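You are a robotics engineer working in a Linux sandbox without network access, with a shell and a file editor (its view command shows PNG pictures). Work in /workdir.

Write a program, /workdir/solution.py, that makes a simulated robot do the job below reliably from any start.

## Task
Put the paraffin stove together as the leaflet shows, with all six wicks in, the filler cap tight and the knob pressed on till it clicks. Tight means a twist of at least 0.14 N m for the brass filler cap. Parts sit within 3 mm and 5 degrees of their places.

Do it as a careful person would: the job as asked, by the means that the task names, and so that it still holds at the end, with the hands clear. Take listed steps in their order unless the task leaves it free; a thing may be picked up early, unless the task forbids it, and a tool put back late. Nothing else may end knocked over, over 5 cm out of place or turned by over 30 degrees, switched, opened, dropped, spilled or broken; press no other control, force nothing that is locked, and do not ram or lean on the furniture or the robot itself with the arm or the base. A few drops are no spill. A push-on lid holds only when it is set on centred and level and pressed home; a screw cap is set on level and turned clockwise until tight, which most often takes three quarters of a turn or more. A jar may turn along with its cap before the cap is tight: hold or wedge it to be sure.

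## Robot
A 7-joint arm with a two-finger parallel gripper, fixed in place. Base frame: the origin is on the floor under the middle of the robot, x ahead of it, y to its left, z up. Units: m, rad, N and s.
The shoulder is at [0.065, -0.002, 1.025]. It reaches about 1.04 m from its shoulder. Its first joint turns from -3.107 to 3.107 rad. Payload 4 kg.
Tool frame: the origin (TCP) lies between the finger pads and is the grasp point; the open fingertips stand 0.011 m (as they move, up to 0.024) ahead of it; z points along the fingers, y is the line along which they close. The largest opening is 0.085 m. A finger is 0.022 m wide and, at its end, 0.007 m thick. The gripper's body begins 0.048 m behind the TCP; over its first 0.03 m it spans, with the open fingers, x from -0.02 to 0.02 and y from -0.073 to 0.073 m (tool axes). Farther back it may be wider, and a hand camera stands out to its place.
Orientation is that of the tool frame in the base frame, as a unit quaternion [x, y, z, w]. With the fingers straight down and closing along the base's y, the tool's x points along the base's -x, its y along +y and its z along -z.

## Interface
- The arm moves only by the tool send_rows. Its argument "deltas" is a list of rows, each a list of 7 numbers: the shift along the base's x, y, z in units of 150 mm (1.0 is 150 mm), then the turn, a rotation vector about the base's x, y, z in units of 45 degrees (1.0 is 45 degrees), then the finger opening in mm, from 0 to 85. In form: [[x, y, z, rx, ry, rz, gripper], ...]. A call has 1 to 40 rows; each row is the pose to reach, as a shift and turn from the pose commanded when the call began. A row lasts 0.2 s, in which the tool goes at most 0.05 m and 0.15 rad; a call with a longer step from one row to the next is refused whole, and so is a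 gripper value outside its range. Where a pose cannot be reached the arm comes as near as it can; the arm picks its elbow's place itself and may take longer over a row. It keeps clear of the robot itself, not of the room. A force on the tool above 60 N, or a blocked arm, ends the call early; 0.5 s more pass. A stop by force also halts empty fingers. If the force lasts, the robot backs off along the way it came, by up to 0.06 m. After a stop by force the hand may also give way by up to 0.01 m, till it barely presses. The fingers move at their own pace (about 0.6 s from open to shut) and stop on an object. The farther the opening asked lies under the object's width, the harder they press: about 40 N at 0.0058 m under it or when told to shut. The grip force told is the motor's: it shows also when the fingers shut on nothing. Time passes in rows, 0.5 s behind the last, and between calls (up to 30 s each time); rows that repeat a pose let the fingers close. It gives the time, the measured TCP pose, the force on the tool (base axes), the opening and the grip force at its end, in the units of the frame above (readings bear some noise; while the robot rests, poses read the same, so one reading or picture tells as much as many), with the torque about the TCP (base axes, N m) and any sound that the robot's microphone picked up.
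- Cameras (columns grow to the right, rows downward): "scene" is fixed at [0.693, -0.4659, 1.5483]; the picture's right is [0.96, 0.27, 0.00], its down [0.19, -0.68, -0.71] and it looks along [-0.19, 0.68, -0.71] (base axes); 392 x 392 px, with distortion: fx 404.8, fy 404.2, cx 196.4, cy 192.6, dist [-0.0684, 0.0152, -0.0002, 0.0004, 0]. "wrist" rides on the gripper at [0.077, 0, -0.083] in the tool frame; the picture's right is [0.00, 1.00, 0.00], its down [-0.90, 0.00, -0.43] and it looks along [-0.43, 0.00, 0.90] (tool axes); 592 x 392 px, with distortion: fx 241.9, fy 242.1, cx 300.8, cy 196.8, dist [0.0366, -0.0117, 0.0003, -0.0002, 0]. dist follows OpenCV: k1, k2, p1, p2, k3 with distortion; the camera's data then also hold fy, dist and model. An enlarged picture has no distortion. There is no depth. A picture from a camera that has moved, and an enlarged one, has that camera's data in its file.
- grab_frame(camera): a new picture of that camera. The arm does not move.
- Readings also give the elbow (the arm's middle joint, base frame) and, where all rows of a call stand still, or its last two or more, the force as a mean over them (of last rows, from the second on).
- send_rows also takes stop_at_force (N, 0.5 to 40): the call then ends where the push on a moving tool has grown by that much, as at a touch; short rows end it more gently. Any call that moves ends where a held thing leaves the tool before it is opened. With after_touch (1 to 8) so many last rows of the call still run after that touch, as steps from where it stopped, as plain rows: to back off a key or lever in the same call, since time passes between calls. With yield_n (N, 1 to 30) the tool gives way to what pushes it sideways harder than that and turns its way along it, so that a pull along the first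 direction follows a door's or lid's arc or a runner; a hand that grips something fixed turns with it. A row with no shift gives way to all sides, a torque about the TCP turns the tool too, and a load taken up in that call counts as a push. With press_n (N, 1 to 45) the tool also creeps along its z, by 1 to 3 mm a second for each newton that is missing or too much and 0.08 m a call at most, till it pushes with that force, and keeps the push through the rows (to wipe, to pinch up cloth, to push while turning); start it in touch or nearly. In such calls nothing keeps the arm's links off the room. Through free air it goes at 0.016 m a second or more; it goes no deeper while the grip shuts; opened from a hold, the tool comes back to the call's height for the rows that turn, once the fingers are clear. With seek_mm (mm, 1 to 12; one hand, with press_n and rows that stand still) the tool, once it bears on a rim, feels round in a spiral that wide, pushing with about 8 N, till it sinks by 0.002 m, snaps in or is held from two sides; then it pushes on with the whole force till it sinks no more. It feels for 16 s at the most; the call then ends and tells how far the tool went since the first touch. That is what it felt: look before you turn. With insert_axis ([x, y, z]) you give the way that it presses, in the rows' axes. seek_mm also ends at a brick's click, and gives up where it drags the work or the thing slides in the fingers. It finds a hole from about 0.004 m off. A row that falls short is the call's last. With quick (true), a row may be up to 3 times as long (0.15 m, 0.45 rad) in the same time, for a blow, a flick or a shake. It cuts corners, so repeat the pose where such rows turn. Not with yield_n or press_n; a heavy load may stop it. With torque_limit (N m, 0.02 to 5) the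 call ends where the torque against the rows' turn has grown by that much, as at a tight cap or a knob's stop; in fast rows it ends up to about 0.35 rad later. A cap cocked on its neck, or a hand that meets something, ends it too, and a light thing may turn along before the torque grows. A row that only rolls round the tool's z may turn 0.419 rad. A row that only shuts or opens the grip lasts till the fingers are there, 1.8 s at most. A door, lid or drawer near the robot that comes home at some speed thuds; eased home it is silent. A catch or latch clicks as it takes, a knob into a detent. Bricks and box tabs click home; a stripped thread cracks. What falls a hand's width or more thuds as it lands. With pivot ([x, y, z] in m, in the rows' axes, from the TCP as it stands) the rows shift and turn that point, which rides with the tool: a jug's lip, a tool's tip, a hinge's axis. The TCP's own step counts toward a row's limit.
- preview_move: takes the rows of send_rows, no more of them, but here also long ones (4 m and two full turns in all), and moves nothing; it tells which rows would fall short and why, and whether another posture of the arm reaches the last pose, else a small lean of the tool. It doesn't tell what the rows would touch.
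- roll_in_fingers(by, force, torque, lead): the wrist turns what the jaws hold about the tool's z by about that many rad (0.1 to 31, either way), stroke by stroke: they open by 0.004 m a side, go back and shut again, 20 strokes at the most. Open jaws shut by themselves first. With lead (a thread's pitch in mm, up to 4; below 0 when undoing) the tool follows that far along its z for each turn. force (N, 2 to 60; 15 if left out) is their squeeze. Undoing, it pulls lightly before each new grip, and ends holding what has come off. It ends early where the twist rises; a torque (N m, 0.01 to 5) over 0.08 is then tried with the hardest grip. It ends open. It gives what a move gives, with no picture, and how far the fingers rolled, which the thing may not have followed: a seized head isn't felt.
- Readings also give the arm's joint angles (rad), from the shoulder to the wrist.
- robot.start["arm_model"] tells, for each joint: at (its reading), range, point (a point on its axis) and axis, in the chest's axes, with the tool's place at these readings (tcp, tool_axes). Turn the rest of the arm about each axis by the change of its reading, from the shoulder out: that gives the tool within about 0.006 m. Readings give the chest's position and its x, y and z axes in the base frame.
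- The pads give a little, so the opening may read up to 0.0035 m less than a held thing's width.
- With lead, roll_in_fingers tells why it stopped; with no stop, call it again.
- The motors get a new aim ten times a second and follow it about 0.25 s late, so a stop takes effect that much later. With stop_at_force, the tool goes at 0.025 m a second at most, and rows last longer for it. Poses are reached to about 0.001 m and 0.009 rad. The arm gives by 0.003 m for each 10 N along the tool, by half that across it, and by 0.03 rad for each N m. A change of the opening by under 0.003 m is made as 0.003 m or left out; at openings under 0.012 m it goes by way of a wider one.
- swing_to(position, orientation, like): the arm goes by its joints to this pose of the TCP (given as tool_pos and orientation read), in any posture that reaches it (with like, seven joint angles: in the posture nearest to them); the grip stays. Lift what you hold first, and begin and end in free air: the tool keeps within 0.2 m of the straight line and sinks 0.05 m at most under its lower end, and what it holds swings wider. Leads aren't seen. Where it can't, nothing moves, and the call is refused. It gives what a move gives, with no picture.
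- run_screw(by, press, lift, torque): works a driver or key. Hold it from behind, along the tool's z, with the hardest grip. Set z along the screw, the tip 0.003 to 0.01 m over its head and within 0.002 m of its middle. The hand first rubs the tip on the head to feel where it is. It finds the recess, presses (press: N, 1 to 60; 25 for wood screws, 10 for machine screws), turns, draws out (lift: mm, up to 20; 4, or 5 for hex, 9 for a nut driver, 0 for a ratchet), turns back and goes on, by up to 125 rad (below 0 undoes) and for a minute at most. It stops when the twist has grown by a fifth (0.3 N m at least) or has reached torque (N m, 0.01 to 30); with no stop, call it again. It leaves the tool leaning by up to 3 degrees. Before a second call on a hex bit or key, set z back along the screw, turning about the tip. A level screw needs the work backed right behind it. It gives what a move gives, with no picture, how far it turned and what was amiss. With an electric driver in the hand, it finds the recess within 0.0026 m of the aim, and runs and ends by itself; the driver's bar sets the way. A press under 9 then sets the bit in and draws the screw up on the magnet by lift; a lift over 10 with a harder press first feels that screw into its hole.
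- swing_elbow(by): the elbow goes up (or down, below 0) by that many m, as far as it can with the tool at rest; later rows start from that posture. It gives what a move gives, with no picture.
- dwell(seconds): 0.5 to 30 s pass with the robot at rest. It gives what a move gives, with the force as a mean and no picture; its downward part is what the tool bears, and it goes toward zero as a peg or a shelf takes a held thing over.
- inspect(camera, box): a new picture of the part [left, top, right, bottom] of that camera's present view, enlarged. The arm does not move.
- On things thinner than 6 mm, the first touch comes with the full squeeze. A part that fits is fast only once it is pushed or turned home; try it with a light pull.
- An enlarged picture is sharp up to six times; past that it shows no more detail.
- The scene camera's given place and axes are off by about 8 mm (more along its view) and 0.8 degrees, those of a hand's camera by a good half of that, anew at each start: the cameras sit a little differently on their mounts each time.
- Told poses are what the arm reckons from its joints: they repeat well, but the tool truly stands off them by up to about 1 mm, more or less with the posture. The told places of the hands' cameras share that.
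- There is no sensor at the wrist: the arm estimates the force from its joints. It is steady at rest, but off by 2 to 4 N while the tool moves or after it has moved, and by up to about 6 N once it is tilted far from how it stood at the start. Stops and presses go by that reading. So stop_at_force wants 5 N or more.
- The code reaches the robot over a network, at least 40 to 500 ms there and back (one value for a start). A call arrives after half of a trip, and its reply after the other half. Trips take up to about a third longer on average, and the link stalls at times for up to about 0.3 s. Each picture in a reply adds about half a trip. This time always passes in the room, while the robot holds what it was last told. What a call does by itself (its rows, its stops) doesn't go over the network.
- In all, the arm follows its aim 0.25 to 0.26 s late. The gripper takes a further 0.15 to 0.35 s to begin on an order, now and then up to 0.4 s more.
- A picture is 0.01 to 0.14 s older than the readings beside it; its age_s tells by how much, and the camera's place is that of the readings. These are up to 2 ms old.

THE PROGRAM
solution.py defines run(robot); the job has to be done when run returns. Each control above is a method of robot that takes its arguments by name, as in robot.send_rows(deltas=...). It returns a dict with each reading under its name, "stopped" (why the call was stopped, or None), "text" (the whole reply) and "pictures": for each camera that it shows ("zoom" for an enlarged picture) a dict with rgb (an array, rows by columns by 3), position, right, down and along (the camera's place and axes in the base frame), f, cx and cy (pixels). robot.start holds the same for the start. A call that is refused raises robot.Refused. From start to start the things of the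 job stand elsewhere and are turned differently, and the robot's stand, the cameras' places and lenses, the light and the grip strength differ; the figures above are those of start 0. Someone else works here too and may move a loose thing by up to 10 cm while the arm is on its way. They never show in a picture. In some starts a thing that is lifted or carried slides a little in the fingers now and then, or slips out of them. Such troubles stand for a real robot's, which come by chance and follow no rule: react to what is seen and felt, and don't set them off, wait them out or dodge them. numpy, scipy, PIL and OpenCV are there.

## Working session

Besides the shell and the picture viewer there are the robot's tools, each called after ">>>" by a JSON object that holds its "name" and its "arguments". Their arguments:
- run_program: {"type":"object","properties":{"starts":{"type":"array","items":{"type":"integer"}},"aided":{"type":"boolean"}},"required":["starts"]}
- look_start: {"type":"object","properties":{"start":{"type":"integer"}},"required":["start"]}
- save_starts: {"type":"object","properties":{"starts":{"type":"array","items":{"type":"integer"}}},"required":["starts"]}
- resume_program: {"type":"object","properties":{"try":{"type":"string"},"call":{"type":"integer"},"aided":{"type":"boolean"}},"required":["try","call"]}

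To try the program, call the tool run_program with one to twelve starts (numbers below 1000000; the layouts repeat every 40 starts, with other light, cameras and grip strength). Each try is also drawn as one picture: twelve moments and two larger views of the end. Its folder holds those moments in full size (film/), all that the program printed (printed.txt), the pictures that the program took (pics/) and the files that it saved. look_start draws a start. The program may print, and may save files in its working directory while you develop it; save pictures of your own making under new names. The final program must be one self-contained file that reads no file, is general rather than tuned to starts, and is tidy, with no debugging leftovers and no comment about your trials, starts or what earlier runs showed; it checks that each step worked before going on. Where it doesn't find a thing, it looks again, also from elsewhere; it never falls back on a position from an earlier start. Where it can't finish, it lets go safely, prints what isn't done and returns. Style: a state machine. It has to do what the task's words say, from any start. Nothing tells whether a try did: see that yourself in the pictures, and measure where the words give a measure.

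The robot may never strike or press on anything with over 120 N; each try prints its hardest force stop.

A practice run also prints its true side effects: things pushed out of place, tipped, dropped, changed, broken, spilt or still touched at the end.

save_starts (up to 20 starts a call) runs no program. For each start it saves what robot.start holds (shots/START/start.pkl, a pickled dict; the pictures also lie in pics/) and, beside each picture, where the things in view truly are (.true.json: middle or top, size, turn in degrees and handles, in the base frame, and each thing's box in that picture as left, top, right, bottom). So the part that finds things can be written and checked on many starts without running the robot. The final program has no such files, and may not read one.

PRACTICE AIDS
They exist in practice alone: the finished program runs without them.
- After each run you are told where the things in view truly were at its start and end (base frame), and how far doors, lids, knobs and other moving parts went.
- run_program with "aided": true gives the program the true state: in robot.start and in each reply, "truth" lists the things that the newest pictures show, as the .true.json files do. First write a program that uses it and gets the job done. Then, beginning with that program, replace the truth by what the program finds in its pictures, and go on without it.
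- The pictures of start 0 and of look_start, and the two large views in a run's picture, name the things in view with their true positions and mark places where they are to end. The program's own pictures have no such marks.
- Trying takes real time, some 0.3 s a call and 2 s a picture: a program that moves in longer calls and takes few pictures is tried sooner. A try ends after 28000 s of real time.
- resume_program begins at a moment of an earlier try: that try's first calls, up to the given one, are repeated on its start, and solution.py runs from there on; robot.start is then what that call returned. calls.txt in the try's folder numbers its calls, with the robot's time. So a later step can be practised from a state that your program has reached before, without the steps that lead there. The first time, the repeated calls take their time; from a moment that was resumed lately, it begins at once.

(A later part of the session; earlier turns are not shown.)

```bash
cd /workdir; cat src/a_head.py src/b_geom.py src/c_shapes.py
```

```text
"""Puts the paraffin stove together in the leaflet's order.

Every part has a model of its edges and colours. The wrist camera finds the parts with these models, measures each
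one again just before it is gripped and once more in the hand, and checks it on its seat. A state machine takes one
part after the other through find, pick, carry, seat, fasten and check.

Poses are 4 x 4 matrices in the base frame. Lengths are in metres, those in the tables of shapes in millimetres.
"""
import re
from collections import namedtuple
from functools import cached_property
from itertools import product

import cv2
import numpy as np
from scipy import ndimage
from scipy.spatial.transform import Rotation

MM = 0.001
DEG = np.pi / 180
UP = np.array([0.0, 0.0, 1.0])
SHOULDER = np.array([0.065, -0.002, 1.025])


# ---------------------------------------------------------------- geometry

def norm(v):
    return np.linalg.norm(v, axis=-1)


def unit(v):
    v = np.asarray(v, float)
    return v / np.maximum(norm(v), 1e-12)[..., None]


def wrap(angle, period=2 * np.pi):
    return (angle + period / 2) % period - period / 2


def compass(angle):
    """Level unit vectors at these angles from the x axis."""
    return np.stack([np.cos(angle), np.sin(angle), np.zeros_like(angle, float)], -1)


def bearing(v):
    return float(np.arctan2(v[1], v[0]))


def angle_between(a, b):
    return float(np.arctan2(norm(np.cross(a, b)), np.dot(a, b)))


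def flat_distance(a, b):
    return float(np.hypot(a[0] - b[0], a[1] - b[1]))


def at_height(point, z):
    return np.array([point[0], point[1], z], float)


def frame(origin=(0, 0, 0), rotvec=(0, 0, 0)):
    pose = np.eye(4)
    pose[:3, :3] = cv2.Rodrigues(np.array(rotvec, float))[0]
    pose[:3, 3] = origin
    return pose


def frames(shifts, rotvecs=None):
    poses = np.tile(np.eye(4), (len(shifts), 1, 1))
    poses[:, :3, 3] = shifts
    if rotvecs is not None:
        poses[:, :3, :3] = Rotation.from_rotvec(rotvecs).as_matrix()
    return poses


def spin(angle):
    return frame(rotvec=UP * angle)


def origin(pose):
    return pose[:3, 3].copy()


def axis(pose):
    return pose[:3, 2].copy()


def yaw(pose):
    return bearing(pose[:3, 0])


def rotvec_of(pose):
    return Rotation.from_matrix(pose[:3, :3]).as_rotvec()


def inverse(pose):
    return np.linalg.inv(pose)


def apply(pose, points):
    return np.asarray(points) @ pose[:3, :3].T + pose[:3, 3]


def moved(pose, shift):
    pose = pose.copy()
    pose[:3, 3] += shift
    return pose


def turned(pose, rotvec, pivot):
    return frame(pivot, rotvec) @ frame(-np.asarray(pivot)) @ pose


def swing(a, b):
    """The rotation vector of the shortest turn from direction a to direction b."""
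    return unit(np.cross(a, b)) * angle_between(a, b)


def grid(half, step, u=(1, 0, 0), v=(0, 1, 0)):
    """Shifts that fill a square in the plane of u and v."""
    ticks = np.arange(-round(half / step), round(half / step) + 1) * step
    return (ticks[:, None, None] * np.array(u) + ticks[None, :, None] * np.array(v)).reshape(-1, 3)


def tilt_of(pose):
    return angle_between(axis(pose), UP)


def hand_down(point, heading, pitch=0.0):
    """The tool at a point, fingers down, its camera toward heading; pitch swings the fingers to the camera's side."""
    return frame(point, UP * heading) @ frame(rotvec=(np.pi, 0, 0)) @ frame(rotvec=(0, pitch, 0))


def heading_of(tool):
    return bearing(tool[:3, 1]) + np.pi / 2


def pitch_of(tool):
    return float(np.arctan2(tool[2, 0], -tool[2, 2]))


def azimuth_of(point):
    return bearing(point - SHOULDER)


def rod_coordinates(points, rods):
    """For each point and each rod: the distance along the rod's axis from its foot, and the offset from the axis."""
    offset = np.asarray(points)[..., None, :] - rods[:, 0:3]
    along = (offset * rods[:, 3:6]).sum(-1)
    return along, offset - along[..., None] * rods[:, 3:6]


def place_rods(pose, rods):
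    """Rods are hollow cylinders, one to a row: foot (3), direction (3), length, inner radius, outer radius."""
    return np.hstack([apply(pose, rods[:, 0:3]), rods[:, 3:6] @ pose[:3, :3].T, rods[:, 6:]])


def rod_distances(points, rods):
    """How far each point is from each rod; below zero inside it."""
    along, offset = rod_coordinates(points, rods)
    radius = norm(offset)
    across = np.maximum(radius - rods[:, 8], np.where(rods[:, 7] > 0, rods[:, 7] - radius, -1))
    beyond = np.maximum(-along, along - rods[:, 6])
    return np.hypot(np.maximum(across, 0), np.maximum(beyond, 0)) + np.minimum(np.maximum(across, beyond), 0)


def columns_over(rods):
    """Upright columns that cover these rods, one to a row: x, y, radius, top."""
    columns = []
    for rod in rods:
        slant = norm(rod[3:5])
        lower, upper = sorted([rod[0:3], rod[0:3] + rod[3:6] * rod[6]], key=lambda end: end[2])
        for x, y, z in np.linspace(upper, lower, round(slant * rod[6] / max(rod[8], 8 * MM)) + 1):
            columns.append([x, y, rod[8], z + rod[8] * slant])
    return np.reshape(columns, (-1, 4))


def behind_rods(points, eye, rods):
    """Whether the line from each point to the eye runs through one of the rods."""
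    along, offset = rod_coordinates(points, rods)
    eye_along, eye_offset = rod_coordinates(eye, rods)
    rise, run = eye_along - along + 1e-12, eye_offset - offset
    ends = np.stack([-along / rise, (rods[:, 6] - along) / rise])
    first, last = np.maximum(ends.min(0), 0), np.minimum(ends.max(0), 1)
    speed = (run * run).sum(-1) + 1e-12
    nearest = -(offset * run).sum(-1) / speed
    miss = (offset * offset).sum(-1) - nearest ** 2 * speed

    def share_within(radius):
        half = np.sqrt(np.maximum(radius ** 2 - miss, 0) / speed)
        return np.maximum(np.minimum(last, nearest + half) - np.maximum(first, nearest - half), 0)

    inside = share_within(rods[:, 8] - 0.2 * MM) - share_within(rods[:, 7])
    return (inside * norm(eye - points)[:, None] > 1.5 * MM).any(1)


def behind_boxes(points, eye, boxes):
    """Whether the line from each point to the eye runs through one of the boxes, given as pairs of corners."""
    ends = (boxes - points[:, None, None]) / (eye - points + 1e-12)[:, None, None]
    return (np.maximum(ends.min(2).max(-1), 0) < np.minimum(ends.max(2).min(-1), 1)).any(1)


# ---------------------------------------------------------------- what the things look like

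COLOURS = {
    "red": lambda r, g, b: (r > 2.2 * g + 8) & (r > 2.2 * b + 8),
    "brass": lambda r, g, b: (r > 1.15 * g) & (r < 2.2 * g) & (r > 2.4 * b + 8),
    "green": lambda r, g, b: (g > 1.45 * r + 3) & (g > 1.15 * b),
    "wood": lambda r, g, b: (r > 1.02 * g) & (g > 1.15 * b) & (r < 4 * b) & (r > 90),
    "white": lambda r, g, b: (b > 0.72 * r) & (r > 0.97 * b) & (r > 140),
    "pale": lambda r, g, b: (b > 0.5 * r) & (r > 0.97 * b) & (g < 1.15 * r) & (r > 55),
    "black": lambda r, g, b: (r < 55) & (g < 45) & (b < 45) & (g < 1.3 * r + 4),
    "dull": lambda r, g, b: (r < 2 * b + 5) & (b < r + 2) & (g < 1.05 * r + 2) & (g > 0.7 * r) & (r > 20) & (r < 170),
    "grey": lambda r, g, b: (r < 1.5 * b + 10) & (b < 1.4 * r + 10) & (g < 1.25 * r + 8) & (g > 0.7 * r - 8),
}
COLOURS.update({"not " + name: lambda r, g, b, test=COLOURS[name]: ~test(r, g, b) for name in ("red", "brass", "wood")})
EDGE_BINS = 8

# An edge's cue is the mix of red, green and blue that is stronger inside the edge than outside it.
ANY, LIGHT, RED, GREEN = np.zeros(3), unit([1, 1, 1]), np.array([1, 0, 0]), np.array([0, 1, 0])
REDDER, GREENER, WARMER = unit([1, -1, 0]), unit([-1, 1, 0]), unit([1, 0, -1])


def circle(count):
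    return compass((np.arange(count) + 0.5) * 2 * np.pi / count)


def marks_round(radius):
    """The directions in which a circle of this radius (mm) is sampled."""
    return circle(int(np.clip(8 * np.sqrt(radius), 12, 60)))


def layer_of(colour):
    return EDGE_BINS + list(COLOURS).index(colour)


class Shape:
    """The edges, colours and solids of a rigid thing. Its z runs up its axis from its foot."""

    def __init__(self, dark=False):
        self.dark = dark                    # whether only its outline shows
        self.edges = np.zeros((0, 12))      # point, tangent, outward direction, cue
        self.sides = np.zeros((0, 5))       # radius, height, cue of points on the outline of a round side
        self.paints = np.zeros((0, 4))      # point, layer of its colour
        self.halos = []                     # radius, layer of a colour that shows all round the thing
        self.rods = np.zeros((0, 9))
        self._surfaces = {}

    def _add_edges(self, points, tangents, outward, cue):
        rows = np.hstack(np.broadcast_arrays(points * MM, tangents, outward, cue))
        self.edges = np.vstack([self.edges, rows])
        return self

    def rim(self, radius, z, cue=ANY, at=0):
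        out = marks_round(radius)
        return self._add_edges(at + out * radius + UP * z, np.cross(UP, out), out, cue)

    def line(self, a, b, outward):
        along = np.subtract(b, a)
        return self._add_edges(np.linspace(a, b, int(norm(along) / 7) + 2), unit(along), unit(outward), ANY)

    def side(self, radius, bottom, top, cue=ANY):
        heights = np.linspace(bottom, top, int(1.5 * np.sqrt(top - bottom)) + 1)
        self.sides = np.vstack([self.sides] + [[radius * MM, z * MM, *cue] for z in heights])
        return self

    def dab(self, colour, *points):
        self.paints = np.vstack([self.paints, np.c_[np.multiply(points, MM), np.full(len(points), layer_of(colour))]])
        return self

    def paint(self, colour, radius, *heights, at=0):
        return self.dab(colour, *[at + out * radius + UP * z for z in heights for out in marks_round(radius)[::2]])

    def halo(self, colour, radius):
        self.halos.append((radius * MM, layer_of(colour)))
        return self

    def rod(self, a, b, inner, outer):
        along = np.subtract(b, a)
        row = [*np.multiply(a, MM), *unit(along), norm(along) * MM, inner * MM, outer * MM]
        self.rods = np.vstack([self.rods, row])
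        return self

    def tube(self, inner, outer, bottom, top, at=0):
        return self.rod(at + UP * bottom, at + UP * top, inner, outer)

    def include(self, other, pose):
        """Adds the rims, colours and solids of another shape at a pose."""
        turn = pose[:3, :3].T
        edges = other.edges
        self.edges = np.vstack([self.edges, np.c_[apply(pose, edges[:, 0:3]), edges[:, 3:6] @ turn,
                                                  edges[:, 6:9] @ turn, edges[:, 9:12]]])
        self.paints = np.vstack([self.paints, np.c_[apply(pose, other.paints[:, :3]), other.paints[:, 3]]])
        self.rods = np.vstack([self.rods, place_rods(pose, other.rods)])

    def edges_from(self, eye):
        """All edges as they appear from a point in the shape's own frame."""
        rows = [self.edges]
        radius, z, cue = self.sides[:, 0:1], self.sides[:, 1:2], self.sides[:, 2:]
        aside = np.arccos(np.minimum(radius[:, 0] / max(norm(eye[:2]), 1e-6), 1))
        for sign in (-1, 1):
            out = compass(bearing(eye) + sign * aside)
            rows.append(np.hstack(np.broadcast_arrays(out * radius + UP * z, UP, out, cue))[aside > 0.5])
        return np.vstack(rows)

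    def halos_from(self, eye):
        """The colour marks round the shape as it appears from a point in its own frame."""
        ring = apply(frame(rotvec=swing(UP, eye - self.middle)), circle(24))
        marks = [np.c_[self.middle + ring * radius, np.full(len(ring), layer)] for radius, layer in self.halos]
        return np.reshape(marks, (-1, 4))

    def surface(self, spacing):
        """Points on the sides and ends of the solids, at most this far apart."""
        if spacing not in self._surfaces:
            points = []
            for rod in self.rods:
                length, inner, outer = rod[6:9]
                rings = [(outer, z) for z in np.linspace(0, length, int(length / spacing) + 2)]
                rings += product(np.arange(outer - spacing, inner, -spacing), (0, length))
                own = [circle(int(2 * np.pi * radius / spacing) + 6) * radius + UP * z for radius, z in rings]
                points.append(apply(frame(rod[0:3], swing(UP, rod[3:6])), np.vstack(own)))
            self._surfaces[spacing] = np.vstack(points)
        return self._surfaces[spacing]

    def apart(self, pose, other):
        """How far any point of the shape has to go from one pose to the other."""
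        return norm(apply(pose, self.skin) - apply(other, self.skin)).max()

    @property
    def skin(self):
        return self.surface(30 * MM)

    @cached_property
    def middle(self):
        return (self.skin.min(0) + self.skin.max(0)) / 2

    @cached_property
    def extent(self):
        return norm(self.skin - self.middle).max()


DECK = 85
TUBES = [33 * compass(angle * DEG) for angle in range(0, 360, 60)]
SOCKETS = [82 * compass(angle * DEG) for angle in (90, 210, 330)]
NECK = 84 * compass(-90 * DEG)
SPINDLE = 84 * compass(30 * DEG)
RACK_HOLES = [np.array([x, y, 5.0]) for x in range(-84, 85, 42) for y in (-22, 22)]


def tank_shape():
    shape = Shape().tube(0, 104, 0, 48).tube(0, 95, 48, 56).tube(0, 78, 56, 60)
    shape.tube(0, 24.5, 56, DECK).tube(0, 16.4, DECK, 92).tube(41.1, 61.5, 56, DECK).tube(47.7, 52.4, DECK, 92)
    shape.tube(0, 3, 56, 99, SPINDLE).tube(0, 7, 56, 87, SPINDLE).tube(0, 11, 56, 100, NECK)
    shape.rim(16.4, 92).rim(41.1, DECK, -LIGHT).rim(52.4, 92).rim(61.5, DECK, REDDER)
    shape.rim(104.1, 48, GREENER).rim(8.7, 100, -RED, NECK).rim(11, 100, RED, NECK)
    shape.paint("green", 72, 62).paint("green", 92, 57).paint("brass", 10, 100, at=NECK)
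    for at in TUBES:
        shape.rim(8.56, DECK, RED, at).tube(5.3, 8.56, 56, DECK, at)
    for at in SOCKETS:
        shape.rim(7.96, DECK, -GREEN, at).rim(10.6, DECK, GREEN, at).tube(6.3, 10.6, 56, DECK, at)
    return shape


def rack_shape():
    shape = Shape()
    for sign in (-1, 1):
        shape.line((-98, 40 * sign, 22), (98, 40 * sign, 22), (0, sign, 0))
        shape.line((100.5 * sign, -38, 22), (100.5 * sign, 38, 22), (sign, 0, 0))
        for y in (7.5 * sign, 22 * sign, 29 * sign):
            shape.rod((-100, y, 11), (100, y, 11), 0, 11)
    for x, y in product(range(-63, 64, 42), (-28, 0, 28)):
        shape.dab("wood", (x, y, 22))
    for x, y in [*product((-80, -30, 30, 80), (-53, 53)), *product((-113, 113), (-20, 20))]:
        shape.dab("not wood", (x, y, 0))
    return shape


def knob_shape():
    shape = Shape().tube(0, 13.9, 0, 16.5).tube(0, 12.4, 16.5, 18)
    shape.rim(13.9, 16.5, RED).rim(13.9, 0, REDDER).rim(4, 0, -RED).side(14.2, 2, 15, REDDER)
    return shape.paint("red", 10, 0, 18).paint("red", 4, 18).paint("red", 14, 8).halo("not red", 19.5)


def cap_shape():
    shape = Shape().tube(0, 15.8, 0, 15.8).tube(0, 14.8, 15.8, 17)
    shape.rim(16, 16, RED).rim(15.8, -0.5, WARMER).rim(12, 0, -RED).side(16, 2, 14, WARMER)
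    shape.paint("brass", 12, 17).paint("brass", 5, 17).paint("brass", 16, 8).paint("brass", 14.5, 0)
    return shape.halo("not brass", 21)


def wick_shape():
    shape = Shape().tube(0, 5, 3, 52).tube(0, 4, 0, 54)
    shape.rim(4, 54.2).rim(4.95, 16.6).rim(5, 3.8).side(4.75, 19, 51).side(4.85, 5, 15)
    return shape.paint("pale", 2.5, 54).paint("pale", 5, 28, 38, 48).paint("brass", 5, 5, 9, 13)


def inner_shape():
    shape = Shape().tube(0, 23, 0, 59).tube(0, 22, 59, 60)
    shape.rim(21.9, 60.2).rim(23, 58).rim(22.9, 0).rim(20, 0).side(23, 4, 56)
    return shape.paint("dull", 17, 60).paint("dull", 8, 60).paint("dull", 23, 20, 40)


def outer_shape():
    shape = Shape().tube(41.5, 44.4, 0, 70)
    shape.rim(41.5, 70).rim(44.4, 70).rim(41.5, 0).rim(44.4, 0).side(44.4, 4, 66)
    return shape.paint("grey", 43, 0, 70)


def chimney_shape():
    shape = Shape().tube(56.1, 59, 0, 95)
    shape.rim(56.1, 95, -GREEN).rim(59, 95).rim(56.1, 0, -GREENER).rim(59, 0, GREENER).side(59, 4, 91, GREENER)
    return shape.paint("green", 57.5, 0, 95).paint("green", 59, 45).paint("green", 56, 45)


def leg_shape():
    shape = Shape().tube(0, 6, 0, 132).tube(0, 9, 132, 135).tube(0, 4, 135, 139).tube(0, 2, 139, 147)
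    shape.rim(8.9, 135).rim(4.1, 135.4).rim(1, 147).rim(6, 1.8).side(5.95, 4, 66).side(5.95, 70, 128)
    return shape.paint("grey", 6.5, 135).paint("grey", 6, 110)


def ring_shape():
    shape = Shape(dark=True).tube(61.9, 76, 0, 4).tube(88, 104.8, 0, 4).tube(101.4, 104.8, 4, 16.6)
    shape.rim(61.9, 0, LIGHT).rim(61.9, 4, LIGHT).rim(104.8, 16.6, -LIGHT).rim(104.8, 0, -LIGHT)
    for at in SOCKETS:
        shape.rim(4.3, 2, LIGHT, at)
    return shape.paint("black", 70, 0, 4).paint("black", 95, 0, 4)


def pan_shape():
    shape = Shape().tube(52.7, 60, 0, 8.5).tube(52.7, 71, 8.5, 10.6)
    shape.rim(52.7, 10.6).rim(71, 10.6).paint("grey", 62, 10.6)
    for quarter in range(4):
        along, across = compass(quarter * 90 * DEG), compass((quarter + 1) * 90 * DEG)
        shape.rod(UP * 28.5, UP * 28.5 + along * 71, 0, 2.5).rod(UP * 20, UP * 20 + along * 71, 0, 2.5)
        for out in (across, -across):
            shape.line(along * 8 + out * 2.5 + UP * 31, along * 68 + out * 2.5 + UP * 31, out)
    return shape


# A way to hold a part. The pads close along the shape's y on the point contact (mm), where it is width (mm) thick.
# The angle between the fingers and the part's axis lies within leans (degrees).
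# The hand may come slewed (a rotation vector in degrees) where the closing jaws turn the part into line.
Hold = namedtuple("Hold", "leans contact width slew cost", defaults=((0, 0, 0), 0))


def by_the_wall(leans, radius, z, width, cant=0):
    return [Hold(leans, (0, side * radius, z), width, (-side * cant, 0, 0), 0.3 * cant) for side in (1, -1)]


class Kind:
    """A kind of thing and how it is handled.

    symmetry: the turn (degrees) about its axis after which it looks the same; 0 if it is round.
    lean: the angle (degrees) between the fingers and its axis that suits it best.
    grip_turn: its holds are as good after any turn about its axis by a multiple of this angle (degrees).
    tilts: the angles (degrees) between its axis and the vertical at which it rests on a bare table.
    """

    def __init__(self, name, shape, holds=(), symmetry=0, lean=10, grip_turn=15, tilts=(0, 90, 180)):
        self.name, self.shape, self.holds, self.tilts = name, shape, holds, tilts
        self.symmetry, self.lean, self.grip_turn = symmetry * DEG, lean * DEG, grip_turn * DEG


TANK = Kind("tank", tank_shape(), symmetry=360, tilts=[0])
RACK = Kind("rack", rack_shape(), symmetry=180, tilts=[0])
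KNOB = Kind("knob", knob_shape(), [Hold((0, 120), (0, 0, 11), 27.5), Hold((125, 180), (0, 0, 7), 27.5)])
CAP = Kind("filler cap", cap_shape(), [Hold((0, 120), (0, 0, 10.5), 31.6), Hold((125, 180), (0, 0, 6.5), 31.6)])
WICK = Kind("wick", wick_shape(), lean=15,
            holds=[Hold((0, 30), (0, 0, 48), 10), Hold((35, 130), (0, 0, 42), 10), Hold((135, 180), (0, 0, 10), 10)])
INNER = Kind("inner sleeve", inner_shape(), lean=15,
             holds=[Hold((0, 30), (0, 0, 46), 45), Hold((35, 130), (0, 0, 40), 45), Hold((135, 180), (0, 0, 16), 45)])
OUTER = Kind("outer sleeve", outer_shape(), by_the_wall((0, 20), 43, 61, 4) + by_the_wall((25, 50), 43, 59, 4),
             tilts=(0, 90))
CHIMNEY = Kind("chimney", chimney_shape(), by_the_wall((0, 50), 57.5, 84, 2.5), tilts=(0, 90))
LEG = Kind("leg", leg_shape(), lean=15, tilts=(0, 90),
           holds=[Hold((0, 25), (0, 0, 128), 17.7), Hold((40, 130), (0, 0, 105), 12)])
RING = Kind("top ring", ring_shape(), symmetry=120, lean=0, tilts=[0],
            holds=[*by_the_wall((5, 10), 103.1, 14.4, 2.5),
                   *(hold for cant in (0, 8, 16) for hold in by_the_wall((0, 0), 103.1, 12.5, 2.5, cant))])
PAN = Kind("pan support", pan_shape(), symmetry=90, lean=25, grip_turn=90, tilts=[0],
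           holds=[Hold((0, 50), (-out, 0, 20), 6, (0, 0, slew), 0.1 * abs(slew) + 0.03 * (out - 24))
                  for out in (24, 36) for slew in (0, -12, 12, -22, 22)])

# seat: where the part's foot comes to rest (mm, tank's frame). entry: its foot's height where it meets its guide.
# drop: from how far over its seat it slides home by itself. sink: how far it goes down when it is made fast.
Step = namedtuple("Step", "kind seat entry drop sink", defaults=(0, 0))
STEPS = [
    Step(KNOB, SPINDLE + UP * 89.4, 99, sink=1.1),
    Step(CAP, NECK + UP * 92, 100, sink=4),
    *[Step(WICK, TUBES[k] + UP * 55, 85, drop=21) for k in (1, 2, 0, 3, 5, 4)],
    Step(INNER, UP * DECK, 109),
    Step(OUTER, UP * DECK, 109),
    Step(CHIMNEY, UP * DECK, 106),
    *[Step(LEG, at + UP * 55, 85, drop=14) for at in SOCKETS],
    Step(RING, UP * 190, 202),
    Step(PAN, UP * 185.5, 195),
]
```

```bash
cd /workdir; cat src/d_view.py src/e_arm.py
```

```text
# ---------------------------------------------------------------- pictures

def fingertip(width):
    """How far the fingertips stand ahead of the TCP at this opening."""
    return np.sqrt(0.0575 ** 2 - (width / 2 - 0.0057) ** 2) - 0.033


def finger_boxes(width):
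    """Boxes in the tool frame round what the wrist camera sees of the hand."""
    tip, half = fingertip(width), width / 2
    links = [[[-0.014, max(half - 0.008, 0.003), -0.1], [0.014, half + out * MM, tip - back * MM]]
             for out, back in ((16, 38), (33, 44), (40, 51), (47, 59), (56, 66))]
    one_side = np.array([
        [[-0.012, half - 0.0005, tip - 0.040], [0.012, half + 0.008, tip + 0.001]],
        [[-0.008, half, tip - 0.040], [0.008, half + 0.015, tip - 0.004]],
        [[-0.030, 0.0, -0.1], [0.030, 0.04, -0.066]], *links])
    return np.vstack([one_side, one_side * [1, -1, 1]])


def between_pads(points, width):
    """Which of these points in the tool frame lie between the finger pads."""
    return (abs(points - UP * (fingertip(width) - 0.019)) < (0.011, width / 2 + 0.002, 0.018)).all(-1)


# Points on edges in a shape's frame and in the camera's, with their normals in the picture, their cues, and how much
# of their length shows.
Edges = namedtuple("Edges", "points local normals cues weights")


class Mount:
    """Where a camera truly sits, seen from where the robot tells that it sits."""

    def __init__(self):
        self.offset = np.eye(4)


class View:
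    """A picture, with its camera and the hand that shows in it."""

    def __init__(self, picture, mount, tool=None, width=None):
        self.rgb = picture["rgb"]
        self.focal, self.centre = picture["f"], np.array([picture["cx"], picture["cy"]])
        self.size = np.array(self.rgb.shape[1::-1])
        self.told = frame(picture["position"])
        u, _, vt = np.linalg.svd(np.transpose([picture["right"], picture["down"], picture["along"]]))
        self.told[:3, :3] = u @ vt
        self.mount, self.tool, self.width = mount, tool, width
        self._layers = {}

    @property
    def camera(self):
        return self.told @ self.mount.offset

    @cached_property
    def smooth(self):
        return cv2.GaussianBlur(self.rgb.astype(np.float32), (0, 0), 1.1)

    @cached_property
    def _edges(self):
        """The picture's edge pixels, and the direction across each in units of a bin."""
        tone = np.sqrt(self.smooth + 10) * 250
        dx, dy = cv2.Sobel(tone, -1, 1, 0), cv2.Sobel(tone, -1, 0, 1)
        xx, xy, yy = (dx * dx).sum(2), (dx * dy).sum(2), (dy * dy).sum(2)
        strength = np.sqrt(xx + yy)
        across = np.arctan2(2 * xy, xx - yy) / 2
        floor = np.clip(np.percentile(strength, 25), 30, 150)
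        slope = [np.clip(strength * part(across), -32000, 32000).astype(np.int16) for part in (np.cos, np.sin)]
        return cv2.Canny(*slope, 2.5 * floor, 5 * floor, L2gradient=True) > 0, across * EDGE_BINS / np.pi

    def region_of(self, seeds):
        """The smooth patches of the picture in which these points lie."""
        tone = np.log(cv2.GaussianBlur(self.smooth, (0, 0), 0.8) + 25)
        slope = norm(np.dstack([cv2.Sobel(tone, -1, 1, 0), cv2.Sobel(tone, -1, 0, 1)])) / 8
        smooth = cv2.erode((slope < 0.035).astype(np.uint8), np.ones((3, 3)))
        labels = cv2.connectedComponents(smooth, connectivity=4)[1]
        pixels = self.project(seeds)
        columns, rows = pixels[self.holds(pixels)].astype(int).T
        votes = np.bincount(labels[rows, columns], minlength=labels.max() + 1)
        votes[0] = 0
        return cv2.dilate((votes >= 4)[labels].astype(np.uint8), np.ones((5, 5))) > 0

    def layer(self, index):
        """Each pixel's distance from the nearest edge of one direction, or from the nearest pixel of one colour."""
        if index not in self._layers:
            if index < EDGE_BINS:
                edges, across = self._edges
                marked = edges & (abs(wrap(across - index, EDGE_BINS)) < 0.85)
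            else:
                marked = list(COLOURS.values())[index - EDGE_BINS](*cv2.split(self.smooth))
            self._layers[index] = np.minimum(cv2.distanceTransform((~marked).astype(np.uint8), cv2.DIST_L2, 3), 999)
        return self._layers[index]

    def pixels(self, local):
        """Where points given in the camera's frame fall in the picture."""
        return local[..., :2] / np.maximum(local[..., 2:], 1e-3) * self.focal + self.centre

    def project(self, points):
        return self.pixels(apply(inverse(self.camera), points))

    def holds(self, pixels, margin=2):
        return ((pixels >= margin) & (pixels < self.size - 1 - margin)).all(-1)

    def looks(self, colour, points):
        """Which of these points show in that colour."""
        pixels = self.project(points)
        columns, rows = np.clip(pixels, 0, self.size - 1).astype(int).T
        return self.holds(pixels) & COLOURS[colour](*self.smooth[rows, columns].T)

    def on_plane(self, pixels, z):
        """The points at height z that these pixels show."""
        rays = np.c_[(pixels - self.centre) / self.focal, np.ones(len(pixels))] @ self.camera[:3, :3].T
        return origin(self.camera) + rays * (z - self.camera[2, 3]) / np.minimum(rays[:, 2:], -1e-3)

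    def unhidden(self, points, rods):
        """Which points neither the hand nor one of these solids hides."""
        eye = origin(self.camera)
        hidden = behind_rods(points, eye, rods)
        if self.tool is not None:
            to_tool = inverse(self.tool)
            hidden |= behind_boxes(apply(to_tool, points), apply(to_tool, eye), finger_boxes(self.width))
        return ~hidden

    def edges_of(self, shape, pose, blockers):
        """The edges of a shape that are not hidden."""
        eye = apply(inverse(pose), origin(self.camera))
        edges = shape.edges_from(eye)
        edges = edges[~behind_rods(edges[:, 0:3] + shape.dark * (edges[:, 0:3] - eye), eye, shape.rods)]
        edges = edges[self.unhidden(apply(pose, edges[:, 0:3]), blockers)]
        to_camera = inverse(self.camera) @ pose
        local = apply(to_camera, edges[:, 0:3])
        sight_plane = np.cross(unit(local), edges[:, 3:6] @ to_camera[:3, :3].T)
        sight_plane *= np.sign((sight_plane * (edges[:, 6:9] @ to_camera[:3, :3].T)).sum(1) + 1e-12)[:, None]
        return Edges(edges[:, 0:3], local, unit(sight_plane[:, :2]), edges[:, 9:12], norm(sight_plane))

    def paints_of(self, shape, pose, blockers):
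        """The colour marks of a shape that are neither hidden nor in the fingers' shade: their points and layers."""
        paints = np.vstack([shape.paints, shape.halos_from(apply(inverse(pose), origin(self.camera)))])
        seen = self.unhidden(apply(pose, paints[:, :3]), np.vstack([place_rods(pose, shape.rods), blockers]))
        seen &= ~between_pads(apply(inverse(self.tool) @ pose, paints[:, :3]), min(self.width, 0.012))
        return paints[seen, :3], paints[seen, 3].astype(int)

    def agreement(self, points, layers, weights, poses, tolerance):
        """For each pose of these marks: the weight of those that agree with the picture, and of those in it."""
        hits, counts = np.zeros(len(poses)), np.zeros(len(poses))
        to_camera = np.tensordot(inverse(self.camera)[:3], poses.T, (1, 1)).astype(np.float32)
        points, weights = np.c_[points, np.ones(len(points))].astype(np.float32), weights.astype(np.float32)
        for index in np.unique(layers):
            (x, y, z), weight = points[layers == index] @ to_camera, weights[layers == index]
            scale = np.float32(self.focal) / np.maximum(z, 1e-3)
            u, v = x * scale + np.float32(self.centre[0]), y * scale + np.float32(self.centre[1])
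            distance = cv2.remap(self.layer(index), u, v, cv2.INTER_NEAREST, borderValue=-1)
            limit = np.float32(tolerance) * scale * (1 if index < EDGE_BINS else 0.5) + 1.2
            inside = distance >= 0
            hits += weight @ (np.maximum(1 - (distance / limit) ** 2, 0) * inside)
            counts += weight @ inside
        return np.array([hits, counts])

    def find_edges(self, pixels, normals, cues, reach):
        """Looks along each normal, up to reach pixels either way, for an edge: its offset, and a weight."""
        steps = np.arange(-np.ceil(reach) - 1, np.ceil(reach) + 1.1, 0.5)
        line = (pixels[:, None] + steps[:, None] * normals[:, None]).astype(np.float32)
        colours = cv2.remap(self.smooth, line[..., 0], line[..., 1], cv2.INTER_LINEAR)
        fall = (colours[:, :-4] - colours[:, 4:]) / 2
        strength = np.where(cues.any(1)[:, None], (fall * cues[:, None]).sum(2), norm(fall) * 0.8)
        before, here, after = strength[:, :-2], strength[:, 1:-1], strength[:, 2:]
        steps = steps[3:-3]
        peaks = (here >= before) & (here > after) & (here > 1.2)
        merit = np.sqrt(np.maximum(here, 0)) * peaks * np.exp(-0.7 * (steps / reach) ** 2)
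        best = np.arange(len(pixels)), merit.argmax(1)
        bend = np.minimum(before[best] - 2 * here[best] + after[best], -1e-6)
        offsets = steps[best[1]] + 0.25 * (before[best] - after[best]) / bend * peaks[best]
        inside = self.holds(line[:, 0]) & self.holds(line[:, -1])
        return offsets, peaks[best] * inside * np.minimum(here[best] / 5, 1)


# ---------------------------------------------------------------- finding shapes in pictures

NO_RODS = np.zeros((0, 9))
NO_SHIFT = np.zeros((1, 3))
CELL = 0.09
PLAY_UNITS = np.repeat([MM, DEG], 3)
SCATTER = np.vstack([np.zeros(6), np.random.default_rng(0).uniform(-1, 1, (6000, 6))])


class Match(namedtuple("Match", "score size pose")):
    """A pose of a shape, the share of its edges and colours that the pictures confirm, and how much of it shows."""

    @property
    def merit(self):
        return (self.score - 0.1) * self.size

    def beats(self, other):
        """Whether it explains the pictures clearly better than a match that is likelier in itself."""
        return self.merit > 1.2 * other.merit + 5 and self.score > other.score + 0.15


def best_of(matches):
    return max(matches, key=lambda found: found.merit, default=Match(0, 0, None))


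def match_among(views, shape, pose, trials, tolerance, blockers):
    """The best of these trial poses, which all lie near a pose."""
    edge, paint = np.zeros((2, len(trials))), np.zeros((2, len(trials)))
    middles = trials[:, :3, :3] @ shape.middle + trials[:, :3, 3]
    box = np.array(list(product(*zip(middles.min(0) - shape.extent, middles.max(0) + shape.extent))))
    for view in views:
        corners = view.project(box)
        if (corners.max(0) < 0).any() or (corners.min(0) > view.size).any():
            continue
        edges = view.edges_of(shape, pose, blockers)
        bins = np.round(np.arctan2(*edges.normals.T[::-1]) * EDGE_BINS / np.pi).astype(int) % EDGE_BINS
        edge += view.agreement(edges.points, bins, edges.weights, trials, tolerance)
        points, layers = view.paints_of(shape, pose, blockers)
        paint += view.agreement(points, layers, np.ones(len(layers)), trials, tolerance)
    few = 0.06 * (len(shape.edges) + 2 * len(shape.sides))
    scores = edge[0] / (edge[1] + few) * (paint[0] + 1) / (paint[1] + 1.5)
    best = scores.argmax()
    return Match(scores[best], edge[1, best], trials[best])


def match(views, shape, pose, shifts=NO_SHIFT, tolerance=0.7 * MM, blockers=NO_RODS):
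    """Tries a shape at each shift from a pose and gives the best."""
    trials = np.tile(pose, (len(shifts), 1, 1))
    trials[:, :3, 3] += shifts
    return match_among(views, shape, pose, trials, tolerance, blockers)


def best_match(views, shape, poses, shifts=NO_SHIFT, tolerance=0.7 * MM, blockers=NO_RODS):
    return best_of(match(views, shape, pose, shifts, tolerance, blockers) for pose in poses)


def hunt(views, shape, pose, spans, pivot, blockers=NO_RODS):
    """Closes in on a pose that is off by up to three shifts (mm) and three turns (degrees) in the frame pivot."""
    spans, on_pivot = spans * PLAY_UNITS, inverse(pivot) @ pose
    levers = np.r_[1, 1, 1, norm(np.cross(np.eye(3)[:, None], apply(on_pivot, shape.skin))).max(1)]
    sizes = MM * 1.15 ** np.arange(30)
    while True:
        counts = np.maximum(2 * spans * levers / sizes[:, None], 1).prod(1)
        size = sizes[np.argmax(counts < len(SCATTER) / 2)]
        offsets = SCATTER[:int(4 * counts[0]) + 20] * spans
        trials = frames(offsets[:, :3], offsets[:, 3:])
        found = match_among(views, shape, pivot @ on_pivot, pivot @ trials @ on_pivot, max(0.8 * size, MM), blockers)
        if size == sizes[0]:
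            return found
        on_pivot = inverse(pivot) @ found.pose
        spans = np.minimum(spans, np.maximum(spans / 2, size / levers)) * 0.9


def sight(view, shape, pose, reach, blockers):
    """Pairs a shape's edge points with edges in a picture, each given as a plane through the camera."""
    edges = view.edges_of(shape, pose, blockers)
    points, local, normals, cues, weights = (part[view.holds(view.pixels(edges.local))] for part in edges)
    if not len(points):
        return view, points, local, weights
    pixels, pixel_size = view.pixels(local), np.median(local[:, 2]) / view.focal
    offsets, strengths = view.find_edges(pixels, normals, cues, max(reach / pixel_size, 1.5))
    rays = (pixels + offsets[:, None] * normals - view.centre) / view.focal
    planes = unit(np.c_[normals, -(normals * rays).sum(1)])
    return view, points, planes, weights * strengths / (0.4 * MM + pixel_size) ** 2


def fit(views, shape, pose, play, pivot=None, blockers=NO_RODS, reaches=(1.5, 1, 0.6, 0.5), apparent=None):
    """Moves a shape till its edges lie on those in the pictures.

    play tells how far the pose may be off: three shifts (mm) and three turns (degrees) in the frame pivot.
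    reaches tell how far (mm) edges are looked for in each round. Given the pose at which the shape appears in each
    single view, the camera's mount is fitted too.
    """
    pivot = pose if pivot is None else pivot
    mount = views[0].mount
    play = np.r_[play, (4, 4, 8, 0.6, 0.6, 0.6) if apparent else np.zeros(6)] * np.tile(PLAY_UNITS, 2)
    change = np.r_[np.zeros(6), origin(mount.offset), rotvec_of(mount.offset)]
    fitted = pose
    for number, reach in enumerate(np.multiply(reaches, MM)):
        apart = apparent and number == 0
        sights = [sight(view, shape, apparent[k] if apart else fitted, reach, blockers) for k, view in enumerate(views)]
        for softness in (30, 10, 3, 1, 1, 1) if apart else (1, 1, 1, 1):
            matrix, vector = np.eye(12), -change / np.maximum(play, 1e-9) * (play > 0)
            for view, points, planes, weights in sights:
                to_camera = inverse(view.camera)
                local = apply(to_camera @ fitted, points)
                errors = (local * planes).sum(1)
                pivot_planes = planes @ (to_camera @ pivot)[:3, :3]
                levers = apply(inverse(pivot) @ fitted, points) - change[:3]
                slopes = play * np.c_[pivot_planes, np.cross(levers, pivot_planes), -planes, -np.cross(local, planes)]
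                weighted = slopes.T * (weights / (1 + (3 * errors / reach / softness) ** 2))
                matrix, vector = matrix + weighted @ slopes, vector - weighted @ errors
            change += play * np.linalg.solve(matrix, vector)
            fitted = pivot @ frame(change[0:3], change[3:6]) @ inverse(pivot) @ pose
            if apparent:
                mount.offset = frame(change[6:9], change[9:12])
    return match(views, shape, fitted, blockers=blockers)


def scan(views, shape, stances, cells, step, count, ground=None, blockers=NO_RODS):
    """Tries a shape in each stance all over these cells, resting on the ground. Gives the best matches that differ."""
    found, best = [], []
    for cell, stance in product(cells, stances):
        pose, shifts = moved(stance, cell), grid(CELL / 2, step)
        if ground:
            lifts = ground.lifts(apply(pose, shape.surface(1.6 * step)), shifts)
            pose, shifts[:, 2] = moved(pose, UP * lifts.mean()), lifts - lifts.mean()
        found.append(match(views, shape, pose, shifts, step * 0.7, blockers))
    for candidate in sorted(found, key=lambda other: -other.merit):
        if len(best) < count and all(shape.apart(candidate.pose, other.pose) > 5 * step for other in best):
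            best.append(candidate)
    return best


def settle(views, shape, pose, reach, turn=0.0, blockers=NO_RODS):
    """Fits a thing that rests as in this pose, but may stand up to reach away and be turned up to turn."""
    step = max(reach / 12, 0.8 * MM)
    poses = [turned(pose, UP * angle, apply(pose, shape.middle)) for angle in np.arange(-turn, turn + 1e-6, 2 * DEG)]
    rough = best_match(views, shape, poses, grid(reach, step), max(step, 1.2 * MM), blockers).pose
    play = (3, 3, 0.3, 0, 0, 2 if turn else 0)
    stayed, shifted = (fit(views, shape, start, play, frame(apply(start, shape.middle)), blockers)
                       for start in (pose, rough))
    return stayed if stayed.score > shifted.score - 0.02 else shifted


def polish(views, shape, pose, step, spins, blockers):
    """Fits a thing in all its freedoms, from a pose that is off by a step or two and by any of these spins."""
    cube = np.array(list(product((-1, -0.5, 0, 0.5, 1), repeat=3)))
    pose = best_match(views, shape, [pose @ spin(angle) for angle in spins], cube * step, step * 0.7, blockers).pose
    for size in (step, 0.6 * step, 0.35 * step):
        turns = grid(1, 1) * size / shape.extent * 1.3
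        poses = [pose @ turned(np.eye(4), turn, shape.middle) for turn in turns]
        pose = best_match(views, shape, poses, cube * size * 1.5, max(size * 0.7, MM), blockers).pose
    play = (2, 2, 2, 4, 4, 3 if len(spins) > 1 else 0)
    return fit(views, shape, pose, play, pose @ frame(shape.middle), blockers)


# ---------------------------------------------------------------- the arm

UPPER_ARM, FOREARM, WRIST_TO_TCP = 0.4208, 0.3143, 0.31
LONGEST_REACH = 0.72    # from the shoulder to the middle of the wrist
ROW_TURN = 0.13
GRIP_DEPTH = 8 * MM     # from the point that is gripped to the fingertips


class Trouble(Exception):
    """A step did not go as planned."""


class Slipped(Trouble):
    """The part has left the fingers."""


class FellShort(Trouble):
    """The arm cannot take a pose from its present posture."""


def wrist_of(tool):
    """The middle of the wrist, from the shoulder."""
    return origin(tool) - WRIST_TO_TCP * axis(tool) - SHOULDER


def strain(tool):
    """How awkward a tool pose is for the arm with its elbow up; infinite where it is out of reach."""
    wrist = wrist_of(tool)
    stretch = norm(wrist)
    if not 0.27 < stretch < LONGEST_REACH:
        return np.inf
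    side = compass(bearing(wrist) + np.pi / 2)
    droop = np.arccos((FOREARM ** 2 + stretch ** 2 - UPPER_ARM ** 2) / (2 * FOREARM * stretch))
    forearm = apply(frame(rotvec=side * droop), wrist / stretch)
    bend, hinge = angle_between(forearm, axis(tool)), np.cross(forearm, axis(tool))
    backward = angle_between(hinge, side) > 1.8
    roll = angle_between(-hinge if backward else hinge, -tool[:3, 1])
    if bend > 2.0 or roll > 2.8:
        return np.inf
    return (max(stretch - 0.68, 0) * 25 + max(bend - 1.7, 0) * 3 + max(0.4 - bend, 0) * 4 + 1.5 * backward
            + 0.15 * roll + max(roll - 2.1, 0) * 2)


def within_reach(tool, pivot=(0, 0, 0)):
    """Leans a tool pose toward the robot, about a point in the tool's frame, as far as the arm needs to reach it."""
    side = compass(azimuth_of(origin(tool)) - np.pi / 2)
    for angle in np.arange(0, 45, 2) * DEG:
        leaning = turned(tool, side * angle, apply(tool, pivot)) if angle else tool
        if norm(wrist_of(leaning)) < LONGEST_REACH - 0.02 * (angle > 0):
            return leaning
    return tool


def drawn_back(tool, distance):
    return moved(tool, -axis(tool) * distance)


def hand_balls(width):
    """Balls (centre in the tool frame, radius) that fill the hand at this opening."""
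    tip, half = fingertip(width) / MM, width / 2 / MM
    finger = [(x, half + 3.5, tip - back, 3.8) for x in (-7.5, 0, 7.5) for back in (3.5, 10, 17, 25, 33)]
    finger += [(0, half + 7.5, tip - back, 6) for back in (13, 21, 29, 37)]
    finger += [(x, half + 7, tip - 50, 10) for x in (-9, 9)] + [(x, half / 2 + 11, -55, 10) for x in (-9, 9)]
    finger += [(0, half + 20, tip - 50, 10), (0, 38 + 0.6 * half, -50, 10), (0, 52 + 0.25 * half, -70, 12)]
    finger += [(0, 20, -75, 25), (70, 25, -168, 22)]
    body = [(0, 0, z, 47) for z in (-118, -160, -210, -260, -310)]
    body += [(84, 0, -94, 19), (57, 0, -105, 9), (-48, 0, -95, 24)]
    return np.vstack([finger, np.multiply(finger, (1, -1, 1, 1)), body]) * MM


def place_balls(pose, balls):
    return np.c_[apply(pose, balls[:, :3]), balls[:, 3]]


def blend(a, b, shares):
    """Poses between two tool poses. The hand turns the way that does not wind up its wrist."""
    azimuth_a, azimuth_b = azimuth_of(origin(a)), azimuth_of(origin(b))
    turn = wrap(heading_of(b) - azimuth_b) - wrap(heading_of(a) - azimuth_a) + wrap(azimuth_b - azimuth_a)
    if abs(wrap(turn)) < 0.5:
        turn = wrap(turn)
    rest = rotvec_of(inverse(spin(turn) @ a) @ b)
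    poses = [spin(turn * share) @ a @ frame(rotvec=rest * share) for share in shares]
    for pose, share in zip(poses, shares):
        pose[:3, 3] = origin(a) + (origin(b) - origin(a)) * share
    return poses


def turn_along(poses):
    return sum(norm(rotvec_of(inverse(a) @ b)) for a, b in zip(poses, poses[1:]))


class Arm:
    """The robot's controls and cameras, in poses of the base frame."""

    def __init__(self, robot):
        self.robot = robot
        self.sounds = []
        self.holding = False
        self._read(robot.start)
        self.opening = min(self.width, 0.085)
        self.mount = Mount()
        self.finder = View(robot.start["pictures"]["wrist"], self.mount)
        self.camera_in_tool = inverse(self.tool) @ self.finder.told

    def _read(self, reply):
        self.tool = self.aim = frame(reply["tool_pos"], Rotation.from_quat(reply["orientation"]).as_rotvec())
        self.force, self.width = np.array(reply["wrist_force"]), reply["gripper_width"]
        self.sounds.append(str(reply.get("heard") or ""))
        if self.holding and (self.width < 0.6 * MM or "left the tool" in (reply["stopped"] or "")):
            self.holding = False
            raise Slipped("the part has left the fingers")
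        return reply

    def has_heard(self, word):
        return any(word in sound for sound in self.sounds)

    def _send(self, poses, **options):
        """Sends one row for each pose. Gives the reason if the robot stopped, and the number of rows that it tried."""
        rows = [[*(origin(pose) - origin(self.aim)) / 0.15, *rotvec_of(pose @ inverse(self.aim)) / (np.pi / 4),
                 self.opening / MM] for pose in poses]
        reply = self._read(self.robot.send_rows(deltas=np.array(rows).tolist(), **options))
        short = re.search(r"out of reach\D*(\d+)", reply["text"])
        tried = int(short[1]) if short else len(poses)
        if short and not reply["stopped"]:
            self.aim = poses[tried - 1]
        return reply["stopped"], tried

    def follow(self, waypoints, step, leeway, **options):
        """Goes through these poses, falling short by leeway at most. Gives the reason if the robot stopped."""
        poses = []
        for a, b in zip([self.aim, *waypoints], waypoints):
            turn = turn_along(blend(a, b, np.linspace(0, 1, 5)))
            count = int(max(norm(origin(b) - origin(a)) / step, turn / ROW_TURN)) + 1
            poses += blend(a, b, np.arange(1, count + 1) / count)
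        while poses:
            batch = poses[:38 if turn_along(poses[:38]) < 2.7 else 20]
            stopped, tried = self._send(batch + batch[-1:] * (len(batch) == len(poses)), **options)
            if stopped:
                return stopped
            if norm(origin(self.aim) - origin(self.tool)) + 0.1 * turn_along([self.aim, self.tool]) > leeway:
                raise FellShort("the arm fell short")
            poses = poses[tried:]
        return None

    def move(self, *waypoints, step=0.045):
        stopped = self.follow(waypoints, step, 0.025)
        if stopped:
            raise Trouble(stopped)

    def feel(self, pose, limit=6):
        """Goes gently to a pose and stops at a touch. Tells whether there was one.

        The force is only an estimate, so a stop far from the pose counts once it has come twice at the same place.
        """
        left = np.inf
        for _ in range(4):
            if not self.follow([pose], 4 * MM, 5 * MM, stop_at_force=limit):
                return False
            before, left = left, norm(origin(pose) - origin(self.tool))
            if left < 3 * MM or left > before - 1.5 * MM:
                break
        return True

    def rise(self, height):
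        self.move(within_reach(moved(self.tool, UP * height)), step=0.01)

    def nudge(self, shift):
        """Shifts the aim a little and waits, so that the force read is the one at rest."""
        self._send([moved(self.aim, shift)] * 2)

    def set_opening(self, opening):
        self.holding, self.opening = False, opening
        self._send([self.aim])

    def swing_to(self, pose):
        """Goes to a pose by the joints, ending with the elbow up and the wrist unwound."""
        azimuth = azimuth_of(origin(pose))
        like = [azimuth, 0.3, 0.0, 1.4, 0.0, 1.3, float(wrap(heading_of(pose) - azimuth))]
        orientation = Rotation.from_matrix(pose[:3, :3]).as_quat()
        self._read(self.robot.swing_to(position=origin(pose).tolist(), orientation=orientation.tolist(), like=like))

    def screw(self, turns, torque, lead):
        """Turns what lies between the fingers clockwise. Tells whether the twist rose to the torque."""
        reply = self._read(self.robot.roll_in_fingers(by=2 * np.pi * turns, force=20, torque=torque, lead=lead))
        self.opening = min(self.width, 0.085)
        return "torque" in (reply["stopped"] or "")

    def photo(self, points=None, margin=0.0):
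        """A wrist picture, enlarged to these points and a margin round them."""
        size = self.finder.size
        low, high = np.zeros(2), size
        if points is not None:
            local = apply(inverse(self.tool @ self.camera_in_tool @ self.mount.offset), points)
            pixels = np.clip(self.finder.pixels(local), 0, size)
            middle = (pixels.min(0) + pixels.max(0)) / 2
            half = np.ptp(pixels, axis=0) * 0.52 + margin * self.finder.focal / max(np.median(local[:, 2]), 0.05)
            half = size * np.clip((half / size).max(), 1 / 11, 1 / 2)
            middle = np.clip(middle, half, size - half)
            low, high = middle - half, middle + half
        reply = self.robot.inspect(camera="wrist", box=np.r_[low, high].round().astype(int).tolist())
        return View(reply["pictures"]["zoom"], self.mount, self.tool, self.width)

    def scene(self):
        return View(self.robot.grab_frame(camera="scene")["pictures"]["scene"], Mount())
```

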